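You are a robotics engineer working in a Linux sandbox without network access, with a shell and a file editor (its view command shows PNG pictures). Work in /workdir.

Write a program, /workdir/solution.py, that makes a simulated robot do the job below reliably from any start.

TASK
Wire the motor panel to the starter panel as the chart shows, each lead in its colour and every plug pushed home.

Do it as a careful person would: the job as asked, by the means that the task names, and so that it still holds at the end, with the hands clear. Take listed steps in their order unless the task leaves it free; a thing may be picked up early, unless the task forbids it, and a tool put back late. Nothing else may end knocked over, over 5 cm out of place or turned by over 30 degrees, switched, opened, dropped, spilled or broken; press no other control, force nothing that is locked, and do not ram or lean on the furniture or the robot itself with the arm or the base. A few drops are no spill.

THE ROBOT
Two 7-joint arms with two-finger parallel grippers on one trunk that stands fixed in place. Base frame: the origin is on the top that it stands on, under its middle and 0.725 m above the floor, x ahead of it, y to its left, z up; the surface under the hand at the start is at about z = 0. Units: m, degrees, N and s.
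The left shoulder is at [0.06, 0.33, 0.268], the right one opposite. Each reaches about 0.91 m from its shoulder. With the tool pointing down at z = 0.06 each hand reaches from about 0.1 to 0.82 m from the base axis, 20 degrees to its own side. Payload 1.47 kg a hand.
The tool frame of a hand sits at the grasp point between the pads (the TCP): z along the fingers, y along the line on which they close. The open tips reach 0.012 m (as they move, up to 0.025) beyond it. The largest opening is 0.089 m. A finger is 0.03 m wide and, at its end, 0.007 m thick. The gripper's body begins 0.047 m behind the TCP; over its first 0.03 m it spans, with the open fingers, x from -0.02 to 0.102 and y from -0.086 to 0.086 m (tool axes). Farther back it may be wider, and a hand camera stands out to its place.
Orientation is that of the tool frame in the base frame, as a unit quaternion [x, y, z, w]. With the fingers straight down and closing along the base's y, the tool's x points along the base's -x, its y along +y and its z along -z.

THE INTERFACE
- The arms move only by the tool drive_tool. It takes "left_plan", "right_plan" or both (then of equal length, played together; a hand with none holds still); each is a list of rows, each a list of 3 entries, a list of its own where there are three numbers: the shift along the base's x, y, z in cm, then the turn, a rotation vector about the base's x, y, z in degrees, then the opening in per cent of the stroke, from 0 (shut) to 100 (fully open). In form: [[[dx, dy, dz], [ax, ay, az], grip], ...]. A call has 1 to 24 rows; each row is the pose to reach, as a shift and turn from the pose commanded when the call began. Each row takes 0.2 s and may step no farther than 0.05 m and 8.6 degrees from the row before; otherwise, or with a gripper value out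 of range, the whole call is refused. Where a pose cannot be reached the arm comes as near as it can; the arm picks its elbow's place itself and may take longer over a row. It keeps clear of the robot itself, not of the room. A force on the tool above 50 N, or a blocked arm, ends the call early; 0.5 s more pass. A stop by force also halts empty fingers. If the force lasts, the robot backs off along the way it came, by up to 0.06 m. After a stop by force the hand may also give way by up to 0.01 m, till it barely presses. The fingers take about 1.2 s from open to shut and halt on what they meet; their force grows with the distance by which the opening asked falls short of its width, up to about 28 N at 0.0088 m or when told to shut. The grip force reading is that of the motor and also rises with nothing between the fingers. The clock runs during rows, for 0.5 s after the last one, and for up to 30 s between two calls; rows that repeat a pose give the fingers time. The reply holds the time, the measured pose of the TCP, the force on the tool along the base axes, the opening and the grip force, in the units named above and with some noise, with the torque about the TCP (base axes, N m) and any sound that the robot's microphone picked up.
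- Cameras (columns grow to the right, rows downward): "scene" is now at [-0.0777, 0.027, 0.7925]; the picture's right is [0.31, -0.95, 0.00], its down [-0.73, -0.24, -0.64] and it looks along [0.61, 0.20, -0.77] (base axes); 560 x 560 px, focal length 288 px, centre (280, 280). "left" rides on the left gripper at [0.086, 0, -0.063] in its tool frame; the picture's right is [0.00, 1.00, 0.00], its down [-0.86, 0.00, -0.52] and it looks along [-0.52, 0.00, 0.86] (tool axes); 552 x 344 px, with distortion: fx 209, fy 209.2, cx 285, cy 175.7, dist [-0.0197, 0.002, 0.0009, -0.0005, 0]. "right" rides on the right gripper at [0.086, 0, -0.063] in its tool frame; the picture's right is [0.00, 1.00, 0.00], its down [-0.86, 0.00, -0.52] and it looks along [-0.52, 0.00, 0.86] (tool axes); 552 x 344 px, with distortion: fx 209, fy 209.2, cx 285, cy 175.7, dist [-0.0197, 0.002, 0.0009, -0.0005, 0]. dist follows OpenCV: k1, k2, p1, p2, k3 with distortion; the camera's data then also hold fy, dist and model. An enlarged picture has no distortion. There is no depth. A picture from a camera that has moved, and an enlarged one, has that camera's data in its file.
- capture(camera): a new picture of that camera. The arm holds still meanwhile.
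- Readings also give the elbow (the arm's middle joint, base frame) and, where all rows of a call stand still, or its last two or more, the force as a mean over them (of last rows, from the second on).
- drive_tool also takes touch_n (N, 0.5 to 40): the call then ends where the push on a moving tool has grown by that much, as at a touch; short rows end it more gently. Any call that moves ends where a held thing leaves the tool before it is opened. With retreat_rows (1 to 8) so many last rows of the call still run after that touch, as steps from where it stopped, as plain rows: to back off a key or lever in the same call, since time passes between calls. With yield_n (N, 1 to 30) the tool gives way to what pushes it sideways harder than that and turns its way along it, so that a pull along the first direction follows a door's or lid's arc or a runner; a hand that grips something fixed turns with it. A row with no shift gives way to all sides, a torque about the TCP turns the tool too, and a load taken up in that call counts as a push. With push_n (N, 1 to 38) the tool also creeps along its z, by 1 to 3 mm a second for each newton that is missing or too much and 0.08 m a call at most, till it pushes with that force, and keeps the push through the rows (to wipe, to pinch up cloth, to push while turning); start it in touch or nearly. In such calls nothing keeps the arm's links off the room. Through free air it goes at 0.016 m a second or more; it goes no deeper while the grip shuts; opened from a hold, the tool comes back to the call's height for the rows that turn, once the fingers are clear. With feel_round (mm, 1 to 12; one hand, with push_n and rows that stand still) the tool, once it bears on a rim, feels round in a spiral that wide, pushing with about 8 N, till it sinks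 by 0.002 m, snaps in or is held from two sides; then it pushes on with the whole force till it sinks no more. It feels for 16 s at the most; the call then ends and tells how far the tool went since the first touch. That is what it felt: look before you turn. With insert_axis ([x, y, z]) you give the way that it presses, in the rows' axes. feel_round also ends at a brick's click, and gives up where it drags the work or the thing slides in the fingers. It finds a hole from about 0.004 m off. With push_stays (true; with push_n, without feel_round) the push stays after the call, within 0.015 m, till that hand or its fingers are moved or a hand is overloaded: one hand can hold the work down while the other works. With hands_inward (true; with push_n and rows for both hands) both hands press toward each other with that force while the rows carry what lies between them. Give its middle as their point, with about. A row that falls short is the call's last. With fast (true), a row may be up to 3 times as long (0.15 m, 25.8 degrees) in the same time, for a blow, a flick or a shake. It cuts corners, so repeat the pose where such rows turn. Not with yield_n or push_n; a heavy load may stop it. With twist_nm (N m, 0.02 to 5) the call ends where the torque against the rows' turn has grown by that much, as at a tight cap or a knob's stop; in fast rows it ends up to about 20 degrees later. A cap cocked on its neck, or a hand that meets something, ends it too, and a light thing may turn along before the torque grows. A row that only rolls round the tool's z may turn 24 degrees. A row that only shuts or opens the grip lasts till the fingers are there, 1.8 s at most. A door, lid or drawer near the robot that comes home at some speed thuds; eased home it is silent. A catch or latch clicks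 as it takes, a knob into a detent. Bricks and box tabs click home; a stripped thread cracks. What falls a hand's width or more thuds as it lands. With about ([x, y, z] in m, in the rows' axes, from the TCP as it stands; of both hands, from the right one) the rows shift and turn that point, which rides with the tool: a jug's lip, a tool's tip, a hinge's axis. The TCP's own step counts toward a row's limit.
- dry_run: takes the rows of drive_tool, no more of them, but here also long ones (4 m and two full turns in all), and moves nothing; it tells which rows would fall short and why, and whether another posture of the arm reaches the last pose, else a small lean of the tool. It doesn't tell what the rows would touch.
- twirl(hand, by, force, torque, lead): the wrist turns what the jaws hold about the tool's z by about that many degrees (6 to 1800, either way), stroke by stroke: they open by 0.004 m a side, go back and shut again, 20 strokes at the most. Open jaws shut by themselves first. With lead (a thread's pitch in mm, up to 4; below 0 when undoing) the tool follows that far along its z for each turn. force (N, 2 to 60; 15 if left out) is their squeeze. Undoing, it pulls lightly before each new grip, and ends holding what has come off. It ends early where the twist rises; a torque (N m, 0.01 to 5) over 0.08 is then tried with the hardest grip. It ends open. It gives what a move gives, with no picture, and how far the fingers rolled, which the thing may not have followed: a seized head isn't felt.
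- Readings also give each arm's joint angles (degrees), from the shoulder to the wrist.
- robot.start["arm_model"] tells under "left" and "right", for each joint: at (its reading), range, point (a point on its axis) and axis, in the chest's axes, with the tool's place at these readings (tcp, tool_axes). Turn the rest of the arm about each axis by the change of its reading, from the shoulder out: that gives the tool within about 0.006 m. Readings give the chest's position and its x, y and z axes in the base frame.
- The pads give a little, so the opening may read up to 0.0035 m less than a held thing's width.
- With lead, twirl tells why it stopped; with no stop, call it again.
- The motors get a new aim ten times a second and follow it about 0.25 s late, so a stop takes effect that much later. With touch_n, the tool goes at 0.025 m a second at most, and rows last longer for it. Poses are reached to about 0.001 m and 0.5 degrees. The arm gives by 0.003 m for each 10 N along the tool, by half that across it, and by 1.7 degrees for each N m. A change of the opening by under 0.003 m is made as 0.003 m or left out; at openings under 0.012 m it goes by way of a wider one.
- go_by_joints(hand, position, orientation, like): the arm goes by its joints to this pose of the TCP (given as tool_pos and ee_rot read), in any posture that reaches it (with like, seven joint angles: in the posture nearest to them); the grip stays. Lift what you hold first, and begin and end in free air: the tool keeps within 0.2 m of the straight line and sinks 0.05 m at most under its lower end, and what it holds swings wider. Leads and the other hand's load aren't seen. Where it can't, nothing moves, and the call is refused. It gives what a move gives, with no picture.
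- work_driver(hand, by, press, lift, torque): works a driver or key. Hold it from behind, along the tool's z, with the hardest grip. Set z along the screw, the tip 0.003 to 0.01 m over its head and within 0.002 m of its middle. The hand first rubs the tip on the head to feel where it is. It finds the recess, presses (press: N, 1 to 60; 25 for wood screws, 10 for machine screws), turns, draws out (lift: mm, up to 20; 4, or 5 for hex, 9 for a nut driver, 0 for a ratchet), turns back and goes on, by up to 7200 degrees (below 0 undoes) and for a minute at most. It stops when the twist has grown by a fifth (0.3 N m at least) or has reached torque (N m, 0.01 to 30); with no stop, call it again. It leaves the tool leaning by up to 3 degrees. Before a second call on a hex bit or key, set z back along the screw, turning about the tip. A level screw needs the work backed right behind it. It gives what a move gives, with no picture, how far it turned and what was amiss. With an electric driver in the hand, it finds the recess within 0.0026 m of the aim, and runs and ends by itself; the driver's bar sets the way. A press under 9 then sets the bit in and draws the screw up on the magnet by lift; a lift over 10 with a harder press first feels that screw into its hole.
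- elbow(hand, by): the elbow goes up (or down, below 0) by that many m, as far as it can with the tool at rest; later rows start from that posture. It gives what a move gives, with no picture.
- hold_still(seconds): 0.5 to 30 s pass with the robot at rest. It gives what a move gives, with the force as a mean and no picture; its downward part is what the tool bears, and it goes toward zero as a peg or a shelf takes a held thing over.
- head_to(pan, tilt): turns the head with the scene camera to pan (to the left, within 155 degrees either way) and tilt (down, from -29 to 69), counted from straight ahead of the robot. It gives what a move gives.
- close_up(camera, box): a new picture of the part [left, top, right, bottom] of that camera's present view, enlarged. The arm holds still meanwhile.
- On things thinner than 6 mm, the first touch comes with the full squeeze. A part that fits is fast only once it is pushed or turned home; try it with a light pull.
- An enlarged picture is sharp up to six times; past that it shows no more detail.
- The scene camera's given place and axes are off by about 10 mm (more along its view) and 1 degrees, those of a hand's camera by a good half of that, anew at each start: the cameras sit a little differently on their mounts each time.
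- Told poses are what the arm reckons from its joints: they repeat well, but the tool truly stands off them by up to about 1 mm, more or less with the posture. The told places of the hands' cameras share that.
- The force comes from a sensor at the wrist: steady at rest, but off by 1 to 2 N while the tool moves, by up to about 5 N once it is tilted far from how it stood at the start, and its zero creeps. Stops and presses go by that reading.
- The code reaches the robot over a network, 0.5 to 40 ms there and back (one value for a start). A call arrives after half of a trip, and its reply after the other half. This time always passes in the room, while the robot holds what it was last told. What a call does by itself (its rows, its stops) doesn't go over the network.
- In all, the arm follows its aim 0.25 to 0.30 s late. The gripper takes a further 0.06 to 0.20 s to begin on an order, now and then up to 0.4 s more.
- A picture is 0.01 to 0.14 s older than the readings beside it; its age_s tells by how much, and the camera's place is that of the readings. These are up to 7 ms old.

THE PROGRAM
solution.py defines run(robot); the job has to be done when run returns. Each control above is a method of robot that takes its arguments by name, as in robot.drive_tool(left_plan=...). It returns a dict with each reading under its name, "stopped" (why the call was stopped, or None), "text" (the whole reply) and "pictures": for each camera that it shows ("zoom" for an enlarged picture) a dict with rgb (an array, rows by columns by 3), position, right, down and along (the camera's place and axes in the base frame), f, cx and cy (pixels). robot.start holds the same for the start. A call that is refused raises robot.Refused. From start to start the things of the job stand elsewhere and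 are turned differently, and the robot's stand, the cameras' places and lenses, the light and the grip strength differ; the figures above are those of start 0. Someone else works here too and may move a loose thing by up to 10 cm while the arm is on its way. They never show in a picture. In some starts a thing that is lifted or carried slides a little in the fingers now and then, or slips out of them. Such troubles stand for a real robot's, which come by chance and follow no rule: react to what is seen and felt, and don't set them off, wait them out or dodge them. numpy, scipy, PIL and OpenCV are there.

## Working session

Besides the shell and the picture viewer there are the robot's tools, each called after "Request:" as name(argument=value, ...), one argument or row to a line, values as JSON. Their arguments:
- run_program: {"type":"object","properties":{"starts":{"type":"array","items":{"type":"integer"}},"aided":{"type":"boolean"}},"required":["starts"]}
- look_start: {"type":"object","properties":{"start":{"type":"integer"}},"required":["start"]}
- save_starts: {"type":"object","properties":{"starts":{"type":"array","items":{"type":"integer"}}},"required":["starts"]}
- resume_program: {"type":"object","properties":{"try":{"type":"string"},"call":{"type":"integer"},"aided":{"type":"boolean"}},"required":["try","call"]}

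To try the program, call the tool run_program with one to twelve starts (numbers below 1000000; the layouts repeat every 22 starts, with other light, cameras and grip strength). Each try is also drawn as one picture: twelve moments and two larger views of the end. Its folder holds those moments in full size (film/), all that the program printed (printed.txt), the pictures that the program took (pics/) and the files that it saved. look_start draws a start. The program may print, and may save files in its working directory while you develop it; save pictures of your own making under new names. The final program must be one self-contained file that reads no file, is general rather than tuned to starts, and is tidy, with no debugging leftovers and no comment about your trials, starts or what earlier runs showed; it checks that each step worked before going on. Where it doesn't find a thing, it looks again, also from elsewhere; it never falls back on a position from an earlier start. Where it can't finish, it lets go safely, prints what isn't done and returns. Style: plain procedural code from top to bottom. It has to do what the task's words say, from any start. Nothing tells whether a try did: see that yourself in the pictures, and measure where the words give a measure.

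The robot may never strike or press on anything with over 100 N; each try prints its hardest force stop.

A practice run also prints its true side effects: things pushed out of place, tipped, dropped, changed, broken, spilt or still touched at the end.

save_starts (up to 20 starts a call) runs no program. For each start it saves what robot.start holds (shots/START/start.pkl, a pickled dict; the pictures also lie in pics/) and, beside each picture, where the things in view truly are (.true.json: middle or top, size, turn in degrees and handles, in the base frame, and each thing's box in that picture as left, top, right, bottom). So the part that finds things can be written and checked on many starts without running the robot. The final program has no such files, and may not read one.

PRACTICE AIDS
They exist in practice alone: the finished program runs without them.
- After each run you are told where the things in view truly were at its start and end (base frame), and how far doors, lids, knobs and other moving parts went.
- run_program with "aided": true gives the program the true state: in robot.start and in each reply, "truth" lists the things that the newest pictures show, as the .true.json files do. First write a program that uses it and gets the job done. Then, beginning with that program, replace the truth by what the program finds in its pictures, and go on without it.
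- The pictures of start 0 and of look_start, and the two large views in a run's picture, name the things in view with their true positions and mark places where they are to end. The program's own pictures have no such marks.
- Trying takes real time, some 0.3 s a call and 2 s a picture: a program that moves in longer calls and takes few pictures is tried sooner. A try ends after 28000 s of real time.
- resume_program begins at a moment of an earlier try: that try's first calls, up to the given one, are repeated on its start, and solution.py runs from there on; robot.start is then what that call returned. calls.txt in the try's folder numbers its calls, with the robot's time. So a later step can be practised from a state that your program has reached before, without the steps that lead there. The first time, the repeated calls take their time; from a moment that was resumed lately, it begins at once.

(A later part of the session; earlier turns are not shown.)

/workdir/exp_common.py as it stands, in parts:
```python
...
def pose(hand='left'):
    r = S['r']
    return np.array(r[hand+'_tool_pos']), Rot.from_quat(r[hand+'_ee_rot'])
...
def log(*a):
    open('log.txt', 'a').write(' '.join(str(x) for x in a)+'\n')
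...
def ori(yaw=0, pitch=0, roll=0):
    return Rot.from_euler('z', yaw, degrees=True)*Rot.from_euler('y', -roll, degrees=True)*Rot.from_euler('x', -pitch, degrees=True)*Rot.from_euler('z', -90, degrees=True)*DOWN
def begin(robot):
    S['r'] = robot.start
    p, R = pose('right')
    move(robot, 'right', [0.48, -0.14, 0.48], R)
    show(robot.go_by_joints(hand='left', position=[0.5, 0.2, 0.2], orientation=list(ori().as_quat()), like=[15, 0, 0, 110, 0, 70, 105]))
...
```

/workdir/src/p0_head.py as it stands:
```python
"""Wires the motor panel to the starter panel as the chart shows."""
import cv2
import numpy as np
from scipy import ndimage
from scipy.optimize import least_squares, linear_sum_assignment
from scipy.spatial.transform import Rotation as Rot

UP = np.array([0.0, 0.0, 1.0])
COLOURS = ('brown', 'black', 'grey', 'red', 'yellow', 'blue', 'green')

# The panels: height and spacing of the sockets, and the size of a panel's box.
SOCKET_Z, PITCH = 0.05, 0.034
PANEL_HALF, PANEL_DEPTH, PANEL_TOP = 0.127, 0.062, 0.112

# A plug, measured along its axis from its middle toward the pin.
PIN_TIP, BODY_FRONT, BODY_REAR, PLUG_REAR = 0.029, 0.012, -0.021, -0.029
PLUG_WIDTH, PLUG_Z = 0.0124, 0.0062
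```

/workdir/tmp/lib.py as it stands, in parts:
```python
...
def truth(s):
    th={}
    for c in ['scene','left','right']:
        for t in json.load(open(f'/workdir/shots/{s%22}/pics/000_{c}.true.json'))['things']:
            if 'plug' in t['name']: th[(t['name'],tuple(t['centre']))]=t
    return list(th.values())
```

View /workdir/tmp/a.png

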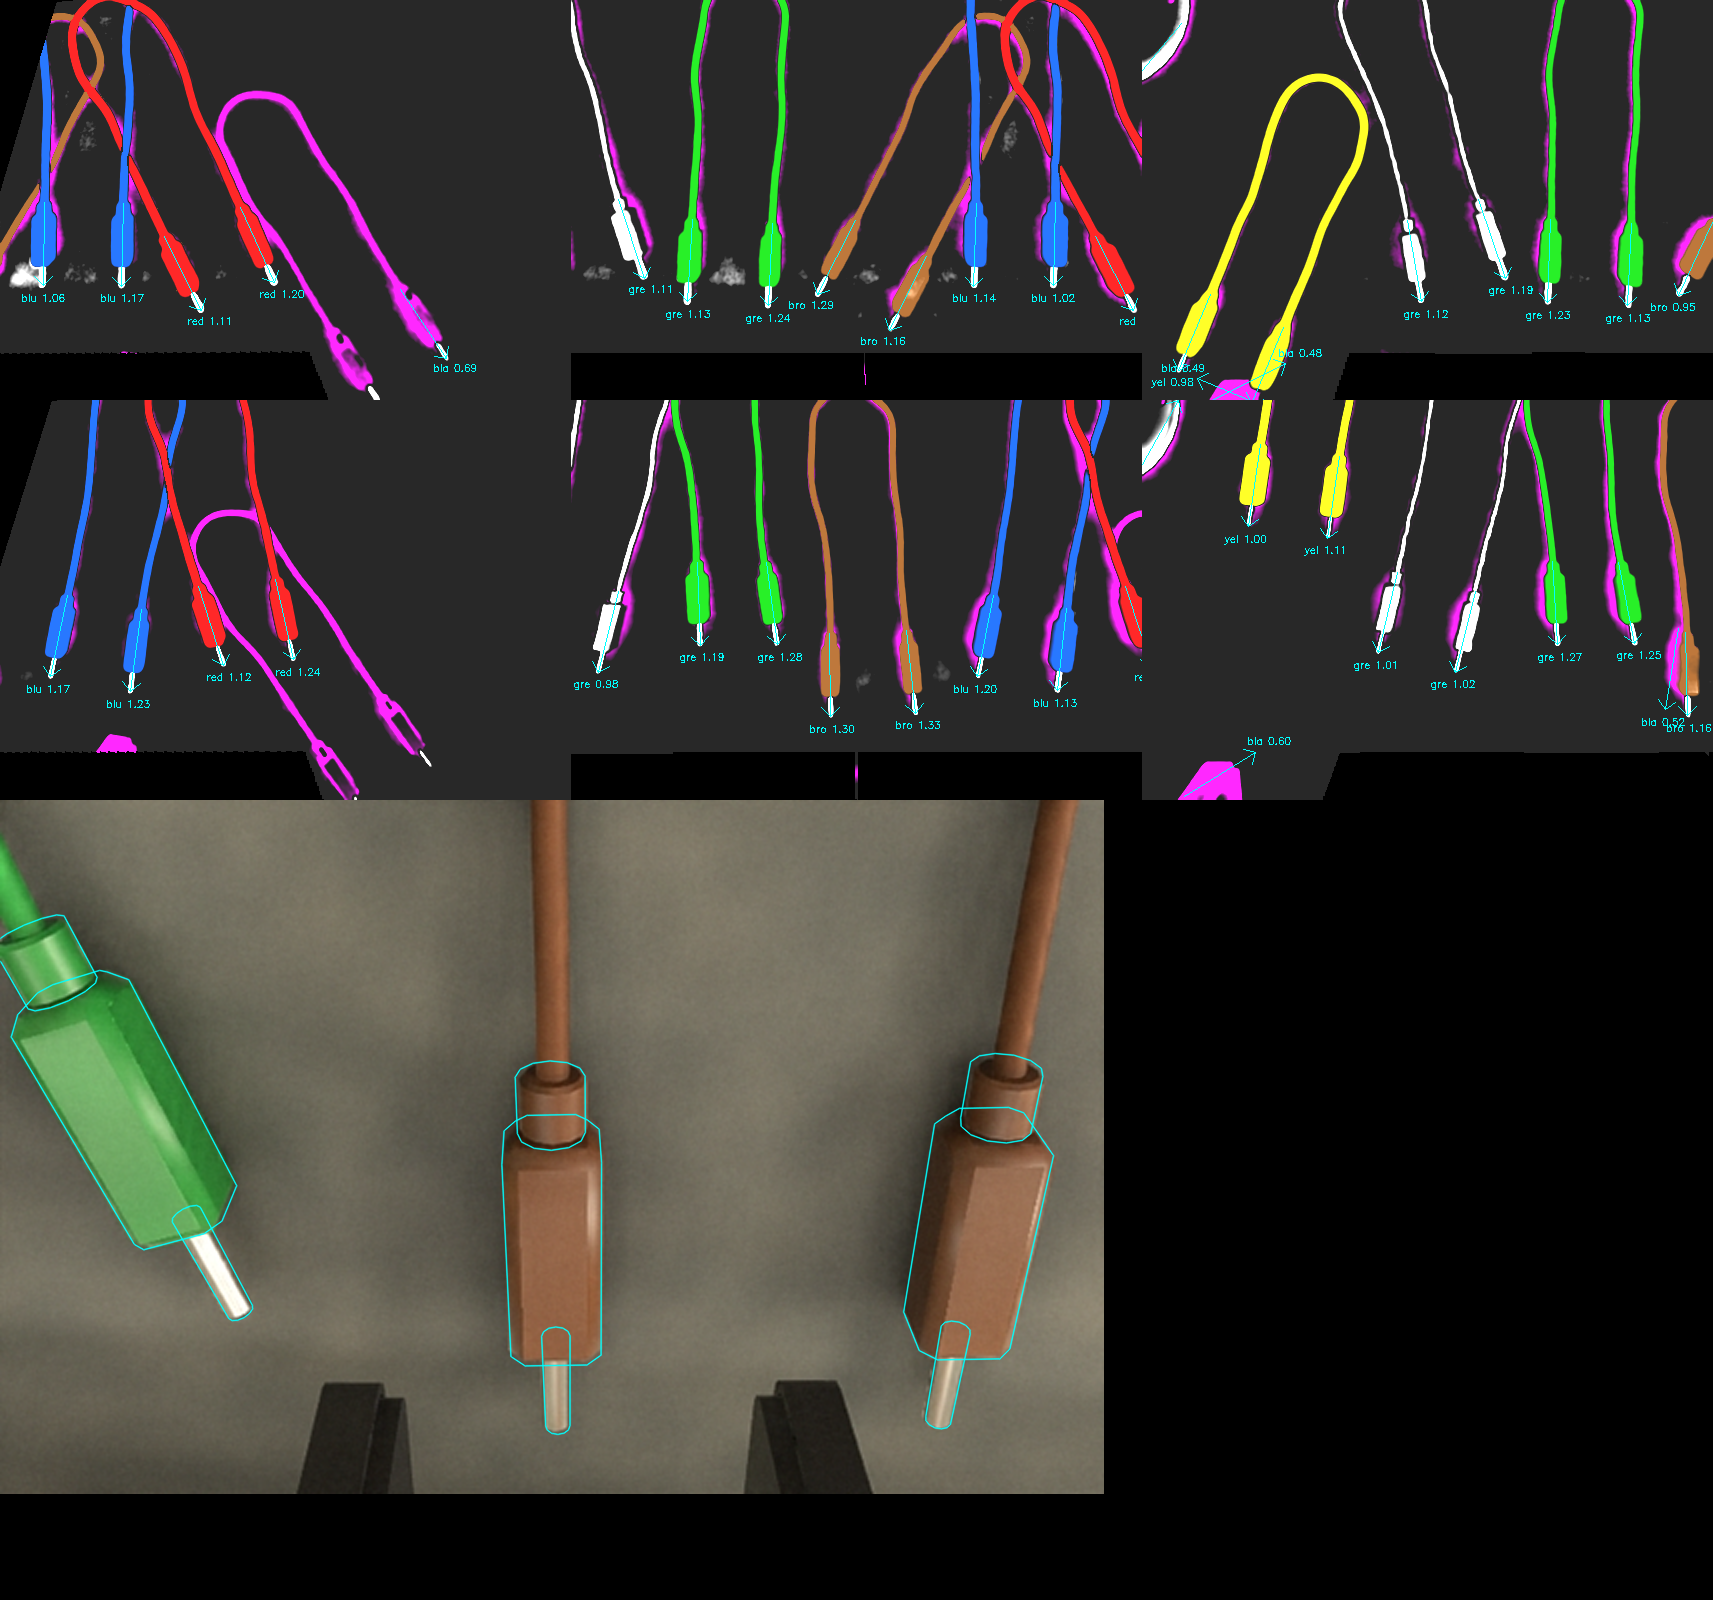

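```bash
cd /workdir; sed -i 's/^PIN_TIP, .*/PIN_TIP, BODY_FRONT, BODY_REAR, PLUG_REAR = 0.0285, 0.012, -0.0205, -0.0285/' src/p0_head.py; python3 - <<'E'
import sys; sys.path.insert(0,'tmp')
from lib import *
L=[]
for s in range(22):
    for t in truth(s):
        if t['name'].startswith('yellow') and (t['centre'][1]>0.19 or t['yaw']%360-180>12 or s in (5,14)): L.append((s,t['centre'][0],t['centre'][1],t['yaw']%360-180))
L+=[(-1,x,0.11,0) for x in (0.76,0.78,0.8,0.82,0.84,0.86,0.88)]
open('solution.py','w').write(open('exp_common.py').read()+'L=%r\n'%L+'''
def run(robot):
    begin(robot)
    p0, R0 = pose()
    said = set()
    for s, x, y, yaw in L:
        out = []
        for pitch, roll in ([(0,0),(-15,0),(-30,0),(15,0),(30,0),(0,-15),(15,-15),(30,-15)] if x < 0.5 else [(0,0),(0,10),(0,15),(0,20),(0,25),(0,30),(0,35),(0,40)]):
            R = ori(yaw, pitch, roll)
            p = np.array([x, y, 0.0062])+Rot.from_euler('z', yaw, degrees=True).apply([0,0.009,0])-R.apply([0,0,0.021])
            a = list((R*R0.inv()).as_rotvec(degrees=True))
            t = robot.dry_run(left_plan=[[list(100*(p-p0+[0,0,0.1])), a, 25], [list(100*(p-p0)), a, 25]])['text']
            out.append('%d,%d:%s' % (pitch, roll, 'ok' if t.startswith('every') else 'NO'))
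            if not t.startswith('every') and len(said) < 12 and np.random.rand() < 0.25: said.add(t)
        log(s, x, y, yaw, ' '.join(out))
    for t in said: log(t)
''')
E
```

```text
(no output)
```

Request:
run_program(
  starts=[0],
)

```text
start 0: the program ran to its end; ended at 9 s after 258 calls; force stops 0; side effects: none; picture: runs/009_start0/film.png
truly, at the start (base frame, m): brown test lead middle [0.486, 0.273, 0.003]; brown plug middle [0.526, 0.157, 0.006], turned -175.0 degrees; brown plug middle [0.47, 0.151, 0.006], turned -175.0 degrees; black test lead middle [0.838, 0.237, 0.003]; black plug middle [0.857, 0.116, 0.006], turned -180.0 degrees; black plug middle [0.801, 0.119, 0.006], turned 173.0 degrees; grey test lead middle [0.359, 0.376, 0.001]; grey plug middle [0.385, 0.256, 0.006], turned 179.0 degrees; grey plug middle [0.329, 0.257, 0.006], turned 179.0 degrees; red test lead middle [0.743, 0.262, 0.003]; red plug middle [0.728, 0.14, 0.006], turned 161.0 degrees; red plug middle [0.676, 0.16, 0.006], turned 158.0 degrees; yellow test lead middle [0.211, 0.291, 0.003]; yellow plug middle [0.247, 0.173, 0.006], turned -176.0 degrees; yellow plug middle [0.191, 0.169, 0.006], turned -176.0 degrees; blue test lead middle [0.571, 0.306, 0.003]
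truly, at the end (base frame, m): brown test lead middle [0.486, 0.273, 0.003]; brown plug middle [0.526, 0.157, 0.006], turned -175.0 degrees; brown plug middle [0.47, 0.151, 0.006], turned -175.0 degrees; black test lead middle [0.838, 0.237, 0.003]; black plug middle [0.857, 0.116, 0.006], turned -180.0 degrees; black plug middle [0.801, 0.119, 0.006], turned 173.0 degrees; grey test lead middle [0.359, 0.376, 0.001]; grey plug middle [0.385, 0.256, 0.006], turned 179.0 degrees; grey plug middle [0.329, 0.257, 0.006], turned 179.0 degrees; red test lead middle [0.743, 0.262, 0.003]; red plug middle [0.728, 0.14, 0.006], turned 161.0 degrees; red plug middle [0.676, 0.16, 0.006], turned 158.0 degrees; yellow test lead middle [0.211, 0.291, 0.003]; yellow plug middle [0.247, 0.173, 0.006], turned -176.0 degrees; yellow plug middle [0.191, 0.169, 0.006], turned -176.0 degrees; blue test lead middle [0.571, 0.306, 0.003]
```

```bash
cd /workdir; d=$(ls -d runs/* | tail -1); echo $d; cut -c1-420 $d/log.txt | head -56
```

```text
runs/009_start0
2.0 [0.48, -0.1406, 0.4799] F [0.2, -0.4, -0.3] T [0.05, 0.03, -0.01] w 0.0888 0.0 []
7.8 [0.5006, 0.1997, 0.1998] F [0.0, -0.1, 0.3] T [0.01, 0.01, 0.01] w 0.0888 0.0 []
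1 0.226 0.252 -18.0 0,0:NO -15,0:ok -30,0:ok 15,0:ok 30,0:ok 0,-15:ok 15,-15:ok 30,-15:ok
1 0.173 0.258 -15.0 0,0:NO -15,0:NO -30,0:NO 15,0:NO 30,0:NO 0,-15:NO 15,-15:NO 30,-15:NO
4 0.187 0.202 -19.0 0,0:NO -15,0:ok -30,0:ok 15,0:NO 30,0:NO 0,-15:ok 15,-15:ok 30,-15:ok
5 0.193 0.168 -10.0 0,0:ok -15,0:ok -30,0:ok 15,0:NO 30,0:NO 0,-15:ok 15,-15:ok 30,-15:ok
5 0.138 0.178 -10.0 0,0:NO -15,0:ok -30,0:ok 15,0:NO 30,0:NO 0,-15:ok 15,-15:ok 30,-15:NO
8 0.248 0.248 -14.0 0,0:ok -15,0:ok -30,0:ok 15,0:ok 30,0:ok 0,-15:ok 15,-15:ok 30,-15:ok
8 0.193 0.261 -14.0 0,0:NO -15,0:NO -30,0:ok 15,0:NO 30,0:NO 0,-15:ok 15,-15:ok 30,-15:ok
9 0.176 0.026 29.0 0,0:ok -15,0:ok -30,0:ok 15,0:ok 30,0:NO 0,-15:ok 15,-15:ok 30,-15:NO
9 0.127 -0.002 29.0 0,0:ok -15,0:ok -30,0:ok 15,0:NO 30,0:NO 0,-15:ok 15,-15:ok 30,-15:NO
11 0.177 0.07 13.0 0,0:ok -15,0:ok -30,0:ok 15,0:ok 30,0:NO 0,-15:ok 15,-15:ok 30,-15:NO
11 0.122 0.057 13.0 0,0:ok -15,0:ok -30,0:ok 15,0:NO 30,0:NO 0,-15:ok 15,-15:ok 30,-15:NO
12 0.23 0.237 -23.0 0,0:ok -15,0:ok -30,0:ok 15,0:ok 30,0:ok 0,-15:ok 15,-15:ok 30,-15:ok
12 0.175 0.255 -21.0 0,0:NO -15,0:NO -30,0:NO 15,0:NO 30,0:NO 0,-15:NO 15,-15:NO 30,-15:NO
14 0.213 0.181 -2.0 0,0:ok -15,0:ok -30,0:ok 15,0:NO 30,0:NO 0,-15:ok 15,-15:ok 30,-15:ok
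14 0.157 0.183 -2.0 0,0:NO -15,0:ok -30,0:ok 15,0:NO 30,0:NO 0,-15:ok 15,-15:ok 30,-15:NO
15 0.206 0.105 33.0 0,0:ok -15,0:ok -30,0:ok 15,0:NO 30,0:NO 0,-15:ok 15,-15:NO 30,-15:NO
15 0.159 0.074 33.0 0,0:ok -15,0:ok -30,0:ok 15,0:NO 30,0:NO 0,-15:ok 15,-15:NO 30,-15:NO
17 0.183 0.025 15.0 0,0:ok -15,0:ok -30,0:ok 15,0:ok 30,0:NO 0,-15:ok 15,-15:ok 30,-15:ok
17 0.129 0.01 15.0 0,0:ok -15,0:ok -30,0:ok 15,0:ok 30,0:NO 0,-15:ok 15,-15:ok 30,-15:NO
18 0.21 0.035 16.0 0,0:ok -15,0:ok -30,0:ok 15,0:ok 30,0:NO 0,-15:ok 15,-15:ok 30,-15:ok
18 0.156 0.02 16.0 0,0:ok -15,0:ok -30,0:ok 15,0:ok 30,0:NO 0,-15:ok 15,-15:ok 30,-15:NO
19 0.233 0.263 -8.0 0,0:NO -15,0:ok -30,0:ok 15,0:NO 30,0:ok 0,-15:ok 15,-15:ok 30,-15:ok
19 0.178 0.271 -8.0 0,0:NO -15,0:NO -30,0:NO 15,0:NO 30,0:NO 0,-15:NO 15,-15:NO 30,-15:NO
21 0.227 0.197 -6.0 0,0:ok -15,0:ok -30,0:ok 15,0:NO 30,0:ok 0,-15:ok 15,-15:ok 30,-15:ok
21 0.171 0.202 -6.0 0,0:NO -15,0:ok -30,0:ok 15,0:NO 30,0:NO 0,-15:ok 15,-15:ok 30,-15:ok
-1 0.76 0.11 0 0,0:NO 0,10:ok 0,15:ok 0,20:ok 0,25:ok 0,30:ok 0,35:ok 0,40:ok
-1 0.78 0.11 0 0,0:NO 0,10:ok 0,15:ok 0,20:ok 0,25:ok 0,30:ok 0,35:ok 0,40:ok
-1 0.8 0.11 0 0,0:NO 0,10:NO 0,15:ok 0,20:ok 0,25:ok 0,30:ok 0,35:ok 0,40:ok
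-1 0.82 0.11 0 0,0:NO 0,10:NO 0,15:NO 0,20:ok 0,25:ok 0,30:ok 0,35:ok 0,40:ok
-1 0.84 0.11 0 0,0:NO 0,10:NO 0,15:NO 0,20:ok 0,25:ok 0,30:ok 0,35:ok 0,40:ok
-1 0.86 0.11 0 0,0:NO 0,10:NO 0,15:NO 0,20:NO 0,25:ok 0,30:ok 0,35:ok 0,40:ok
-1 0.88 0.11 0 0,0:NO 0,10:NO 0,15:NO 0,20:NO 0,25:NO 0,30:NO 0,35:ok 0,40:ok
left hand would fall short: row 1, 2 (row 1: the arm would meet the robot's body; short by 0.03 m and 2.0 degrees; no clear posture reaches the last pose from here)
left hand would fall short: row 1, 2 (row 1: the arm would meet the robot's body; short by 0.03 m and 3.0 degrees; no clear posture reaches the last pose from here)
left hand would fall short: row 2 (row 2: joint 2, 4 at its end (1 is at the shoulder); short by 0.046 m and 0.0 degrees; another posture of the arm reaches the last pose)
left hand would fall short: row 2 (row 2: the arm would meet the robot's body; short by 0.05 m and 0.0 degrees; no clear posture reaches the last pose from here; it does with the tool turned by [4.0, 12.0, -8.0] degrees about the base axes)
left hand would fall short: row 1, 2 (row 1: the arm would meet the robot's body; short by 0.043 m and 5.0 degrees; another posture of the arm reaches the last pose)
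left hand would fall short: row 2 (row 2: joint 2, 4 at its end (1 is at the shoulder); short by 0.043 m and 0.0 degrees; another posture of the arm reaches the last pose)
left hand would fall short: row 2 (row 2: the arm would meet the robot's body; short by 0.003 m and 0.0 degrees; another posture of the arm reaches the last pose)
left hand would fall short: row 1, 2 (row 1: the arm would meet the robot's body; short by 0.04 m and 4.0 degrees; another posture of the arm reaches the last pose)
left hand would fall short: row 1, 2 (row 1: joint 4, 7 at its end (1 is at the shoulder); short by 0.009 m and 1.0 degrees; another posture of the arm reaches the last pose)
left hand would fall short: row 2 (row 2: the arm would meet the robot's body; short by 0.022 m and 0.0 degrees; no clear posture reaches the last pose from here; it does with the tool turned by [4.0, 14.0, 4.0] degrees about the base axes)
left hand would fall short: row 1, 2 (row 1: the arm would meet the robot's body; short by 0.024 m and 1.0 degrees; no clear posture reaches the last pose from here)
left hand would fall short: row 1, 2 (row 1: the arm would meet the robot's body; short by 0.023 m and 3.0 degrees; another posture of the arm reaches the last pose)
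```

```bash
cd /workdir; ls; ls runs src tmp; cat src/p0_head.py src/p1_cam.py src/p2_sock.py
```

```text
exp_common.py
pics
runs
shots
solution.py
src
start0
tmp
runs:
002_start1
004_start0
005_start0
006_start0
006_start1
006_start12
006_start19
006_start3
006_start9
007_start0
008_start0
009_start0

src:
p0_head.py
p1_cam.py
p2_sock.py
p3_leads.py

tmp:
a.png
cal0.pkl
cal1.pkl
cal12.pkl
cal19.pkl
cal3.pkl
cal9.pkl
cam.py
kin.py
lib.py
m_left0.png
m_left1.png
m_right0.png
m_right1.png
m_scene0.png
m_scene1.png
mont.py
stats.py
t1.py
t2.py
t3.py
t4.py
t5.py
t6.py
t7.py
t8.py
v.py
"""Wires the motor panel to the starter panel as the chart shows."""
import cv2
import numpy as np
from scipy import ndimage
from scipy.optimize import least_squares, linear_sum_assignment
from scipy.spatial.transform import Rotation as Rot

UP = np.array([0.0, 0.0, 1.0])
COLOURS = ('brown', 'black', 'grey', 'red', 'yellow', 'blue', 'green')

# The panels: height and spacing of the sockets, and the size of a panel's box.
SOCKET_Z, PITCH = 0.05, 0.034
PANEL_HALF, PANEL_DEPTH, PANEL_TOP = 0.127, 0.062, 0.112

# A plug, measured along its axis from its middle toward the pin.
PIN_TIP, BODY_FRONT, BODY_REAR, PLUG_REAR = 0.0285, 0.012, -0.0205, -0.0285
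PLUG_WIDTH, PLUG_Z = 0.0124, 0.0062


# ---------------------------------------------------------------- cameras

def unit(v):
    return np.asarray(v, float) / np.linalg.norm(v)


def camera(pic, mount):
    """A picture's camera, corrected by the mount's error (turn and shift in the camera's own axes)."""
    told = np.array([pic['right'], pic['down'], pic['along']], float)
    return {'axes': Rot.from_rotvec(mount[:3]).as_matrix() @ told,
            'at': np.array(pic['position'], float) + mount[3:] @ told,
            'K': np.array([[pic['f'], 0, pic['cx']], [0, pic.get('fy', pic['f']), pic['cy']], [0, 0, 1.0]]),
            'dist': np.array(pic.get('dist', np.zeros(5)), float),
            'rgb': pic['rgb']}


def project(cam, points):
    q = (np.asarray(points, float) - cam['at']) @ cam['axes'].T
    depth = np.maximum(q[..., 2], 1e-4)
    x, y = np.clip(q[..., 0] / depth, -3, 3), np.clip(q[..., 1] / depth, -3, 3)
    k1, k2, p1, p2, k3 = cam['dist']
    r2 = x * x + y * y
    radial = 1 + r2 * (k1 + r2 * (k2 + r2 * k3))
    u = x * radial + 2 * p1 * x * y + p2 * (r2 + 2 * x * x)
    v = y * radial + 2 * p2 * x * y + p1 * (r2 + 2 * y * y)
    K = cam['K']
    return np.stack([K[0, 0] * u + K[0, 2], K[1, 1] * v + K[1, 2]], -1)


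def on_plane(cam, pixels, point, normal):
    """Where the rays through these pixels meet a plane."""
    flat = cv2.undistortPoints(np.reshape(pixels, (-1, 1, 2)).astype(float), cam['K'], cam['dist']).reshape(-1, 2)
    rays = np.c_[flat, np.ones(len(flat))] @ cam['axes']
    hits = cam['at'] + rays * (np.dot(point - cam['at'], normal) / (rays @ normal))[:, None]
    return hits.reshape(np.shape(pixels)[:-1] + (3,))


def grid(corner, across, down, width, height):
    """Points of a plane, one for each pixel of a picture of that plane."""
    return corner + np.arange(width)[None, :, None] * across + np.arange(height)[:, None, None] * down


def sample(cam, points, image=None):
    """The picture (or an image of its size) at these points, and which of them are in view."""
    image = cam['rgb'] if image is None else image
    uv = project(cam, points).astype(np.float32)
    seen = (uv >= 0).all(-1) & (uv[..., 0] <= image.shape[1] - 1) & (uv[..., 1] <= image.shape[0] - 1)
    return cv2.remap(image.astype(np.float32), uv[..., 0], uv[..., 1], cv2.INTER_LINEAR,
                     borderMode=cv2.BORDER_REPLICATE), seen


# ---------------------------------------------------------------- panels and chart

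def find_socket_rows(cam):
    """Rows of seven evenly spaced round sockets, as points at the sockets' height."""
    red = cv2.GaussianBlur(cam['rgb'][..., 0], (0, 0), 0.8)
    plate = cv2.morphologyEx(red, cv2.MORPH_CLOSE, np.ones((19, 19), np.uint8))
    spots = []
    for level in (0.5, 0.6, 0.7):
        for outline in cv2.findContours((red < level * plate).astype(np.uint8), cv2.RETR_LIST, cv2.CHAIN_APPROX_NONE)[0]:
            area = cv2.contourArea(outline)
            if len(outline) < 12 or not 30 < area < 500:
                continue
            middle, (a, b), _ = cv2.fitEllipse(outline)
            if min(a, b) > 0.45 * max(a, b) and abs(area / (np.pi * a * b / 4) - 1) < 0.06:
                spot = on_plane(cam, np.array(middle), SOCKET_Z * UP, UP)
                if all(np.linalg.norm(spot - other) > 0.01 for other in spots):
                    spots.append(spot)
    spots, rows = np.reshape(spots, (-1, 3)), []
    for first in spots:
        for last in spots:
            if abs(np.linalg.norm(last - first) - 6 * PITCH) < 0.025 and np.cross(last - first, cam['at'] - first)[2] > 0:
                row = np.linspace(first, last, 7)
                miss = np.linalg.norm(row[:, None] - spots, axis=2).min(1)
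                if (miss < 0.004).sum() >= 6:
                    rows.append((np.minimum(miss, 0.01).sum(), row))
    kept = []
    for _, row in sorted(rows, key=lambda item: item[0]):
        if all(np.linalg.norm(row[3] - other[3]) > 6 * PITCH for other in kept):
            kept.append(row)
    return sorted(kept, key=lambda row: row[3, 0])


def panel_axes(panel):
    """Unit vectors along a panel's row of sockets and out of its face; a panel is (x, y, z, yaw, pitch)."""
    along = np.array([np.cos(panel[3]), np.sin(panel[3]), 0])
    return along, np.cross(UP, along)


def panel_sockets(panel):
    return panel[:3] + np.arange(-3, 4)[:, None] * panel[4] * panel_axes(panel)[0]


def socket_pixel(cam, guess, along, out):
    """The pixel of a socket's middle, from a circle fitted to its rim; None unless the whole rim shows."""
    step, half = 0.00025, 80
    patch, seen = sample(cam, grid(guess - half * step * (along + UP), step * along, step * UP, 2 * half + 1, 2 * half + 1))
    red = cv2.GaussianBlur(patch[..., 0], (0, 0), 1.5)
    disc = cv2.circle(np.zeros((81, 81), np.float32), (40, 40), 38, 1.0, -1)
    match = cv2.matchTemplate(-red, disc, cv2.TM_CCOEFF_NORMED)
    middle = np.array(cv2.minMaxLoc(match)[3], float) + 40
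    turn = np.linspace(0, 2 * np.pi, 48, endpoint=False)
    spokes, radii = np.c_[np.cos(turn), np.sin(turn)], np.arange(26, 53.0)
    for _ in range(2):
        at = (middle + spokes[:, None] * radii[None, :, None]).astype(np.float32)
        lines = cv2.remap(red, at[..., 0], at[..., 1], cv2.INTER_LINEAR, borderMode=cv2.BORDER_REPLICATE)
        inner, outer = np.median(lines[:, :3]), np.median(lines[:, -5:])
        if outer < 1.4 * inner:
            return None
        rim = radii[0] + np.clip((outer - lines - 0.2 * (outer - inner)) / (0.6 * (outer - inner)), 0, 1).sum(1)
        model = np.c_[spokes, np.ones(48), np.cos(2 * turn), np.sin(2 * turn)]
        fit = np.linalg.lstsq(model, rim, rcond=None)[0]
        middle = middle + fit[:2]
    inside = cv2.circle(np.zeros(seen.shape, np.uint8), tuple(int(v) for v in middle), 48, 1, -1) > 0
    if np.std(rim - model @ fit) > 1.5 or abs(fit[2] - 39) > 6 or not seen[inside].all():
        return None
    return project(cam, guess + (middle[0] - half) * step * along + (middle[1] - half) * step * UP)


def calibrate(pics, panels, mount):
    """Fits the hand camera's mount and both panels to the sockets seen from several sides."""
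    for _ in range(3):
        sights = []
        for pic in pics:
            cam, found = camera(pic, mount), {}
            for n, panel in enumerate(panels):
                along, out = panel_axes(panel)
                for k, guess in enumerate(panel_sockets(panel)):
                    if np.linalg.norm(guess - cam['at']) < 0.42 and unit(cam['at'] - guess) @ out > 0.5:
                        pixel = socket_pixel(cam, guess, along, out)
                        if pixel is not None:
                            found[7 * n + k] = pixel
            if len(found) >= 3:
                sights.append((pic, list(found), np.array(list(found.values()))))

        def misses(x):
            sockets = np.vstack([panel_sockets(x[6:11]), panel_sockets(x[11:16])])
            slack = x[16:].reshape(-1, 6)
            parts = [(project(camera(pic, x[:6] + own), sockets[which]) - pixels).ravel() / 0.15
                     for (pic, which, pixels), own in zip(sights, slack)]
            return np.concatenate(parts + [x[:3] / 0.012, x[3:6] / 0.006, slack[:, :3].ravel() / 0.0008,
                                           slack[:, 3:].ravel() / 0.0003, (x[[8, 13]] - SOCKET_Z) / 0.002])

        fit = least_squares(misses, np.r_[mount, panels[0], panels[1], np.zeros(6 * len(sights))],
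                            loss='soft_l1', f_scale=2, x_scale=0.001)
        mount, panels = fit.x[:6], [fit.x[6:11], fit.x[11:16]]
    count = sum(len(which) for _, which, _ in sights)
    return mount, panels, count, 0.15 * np.median(np.abs(fit.fun[:2 * count])) if count else np.inf
```

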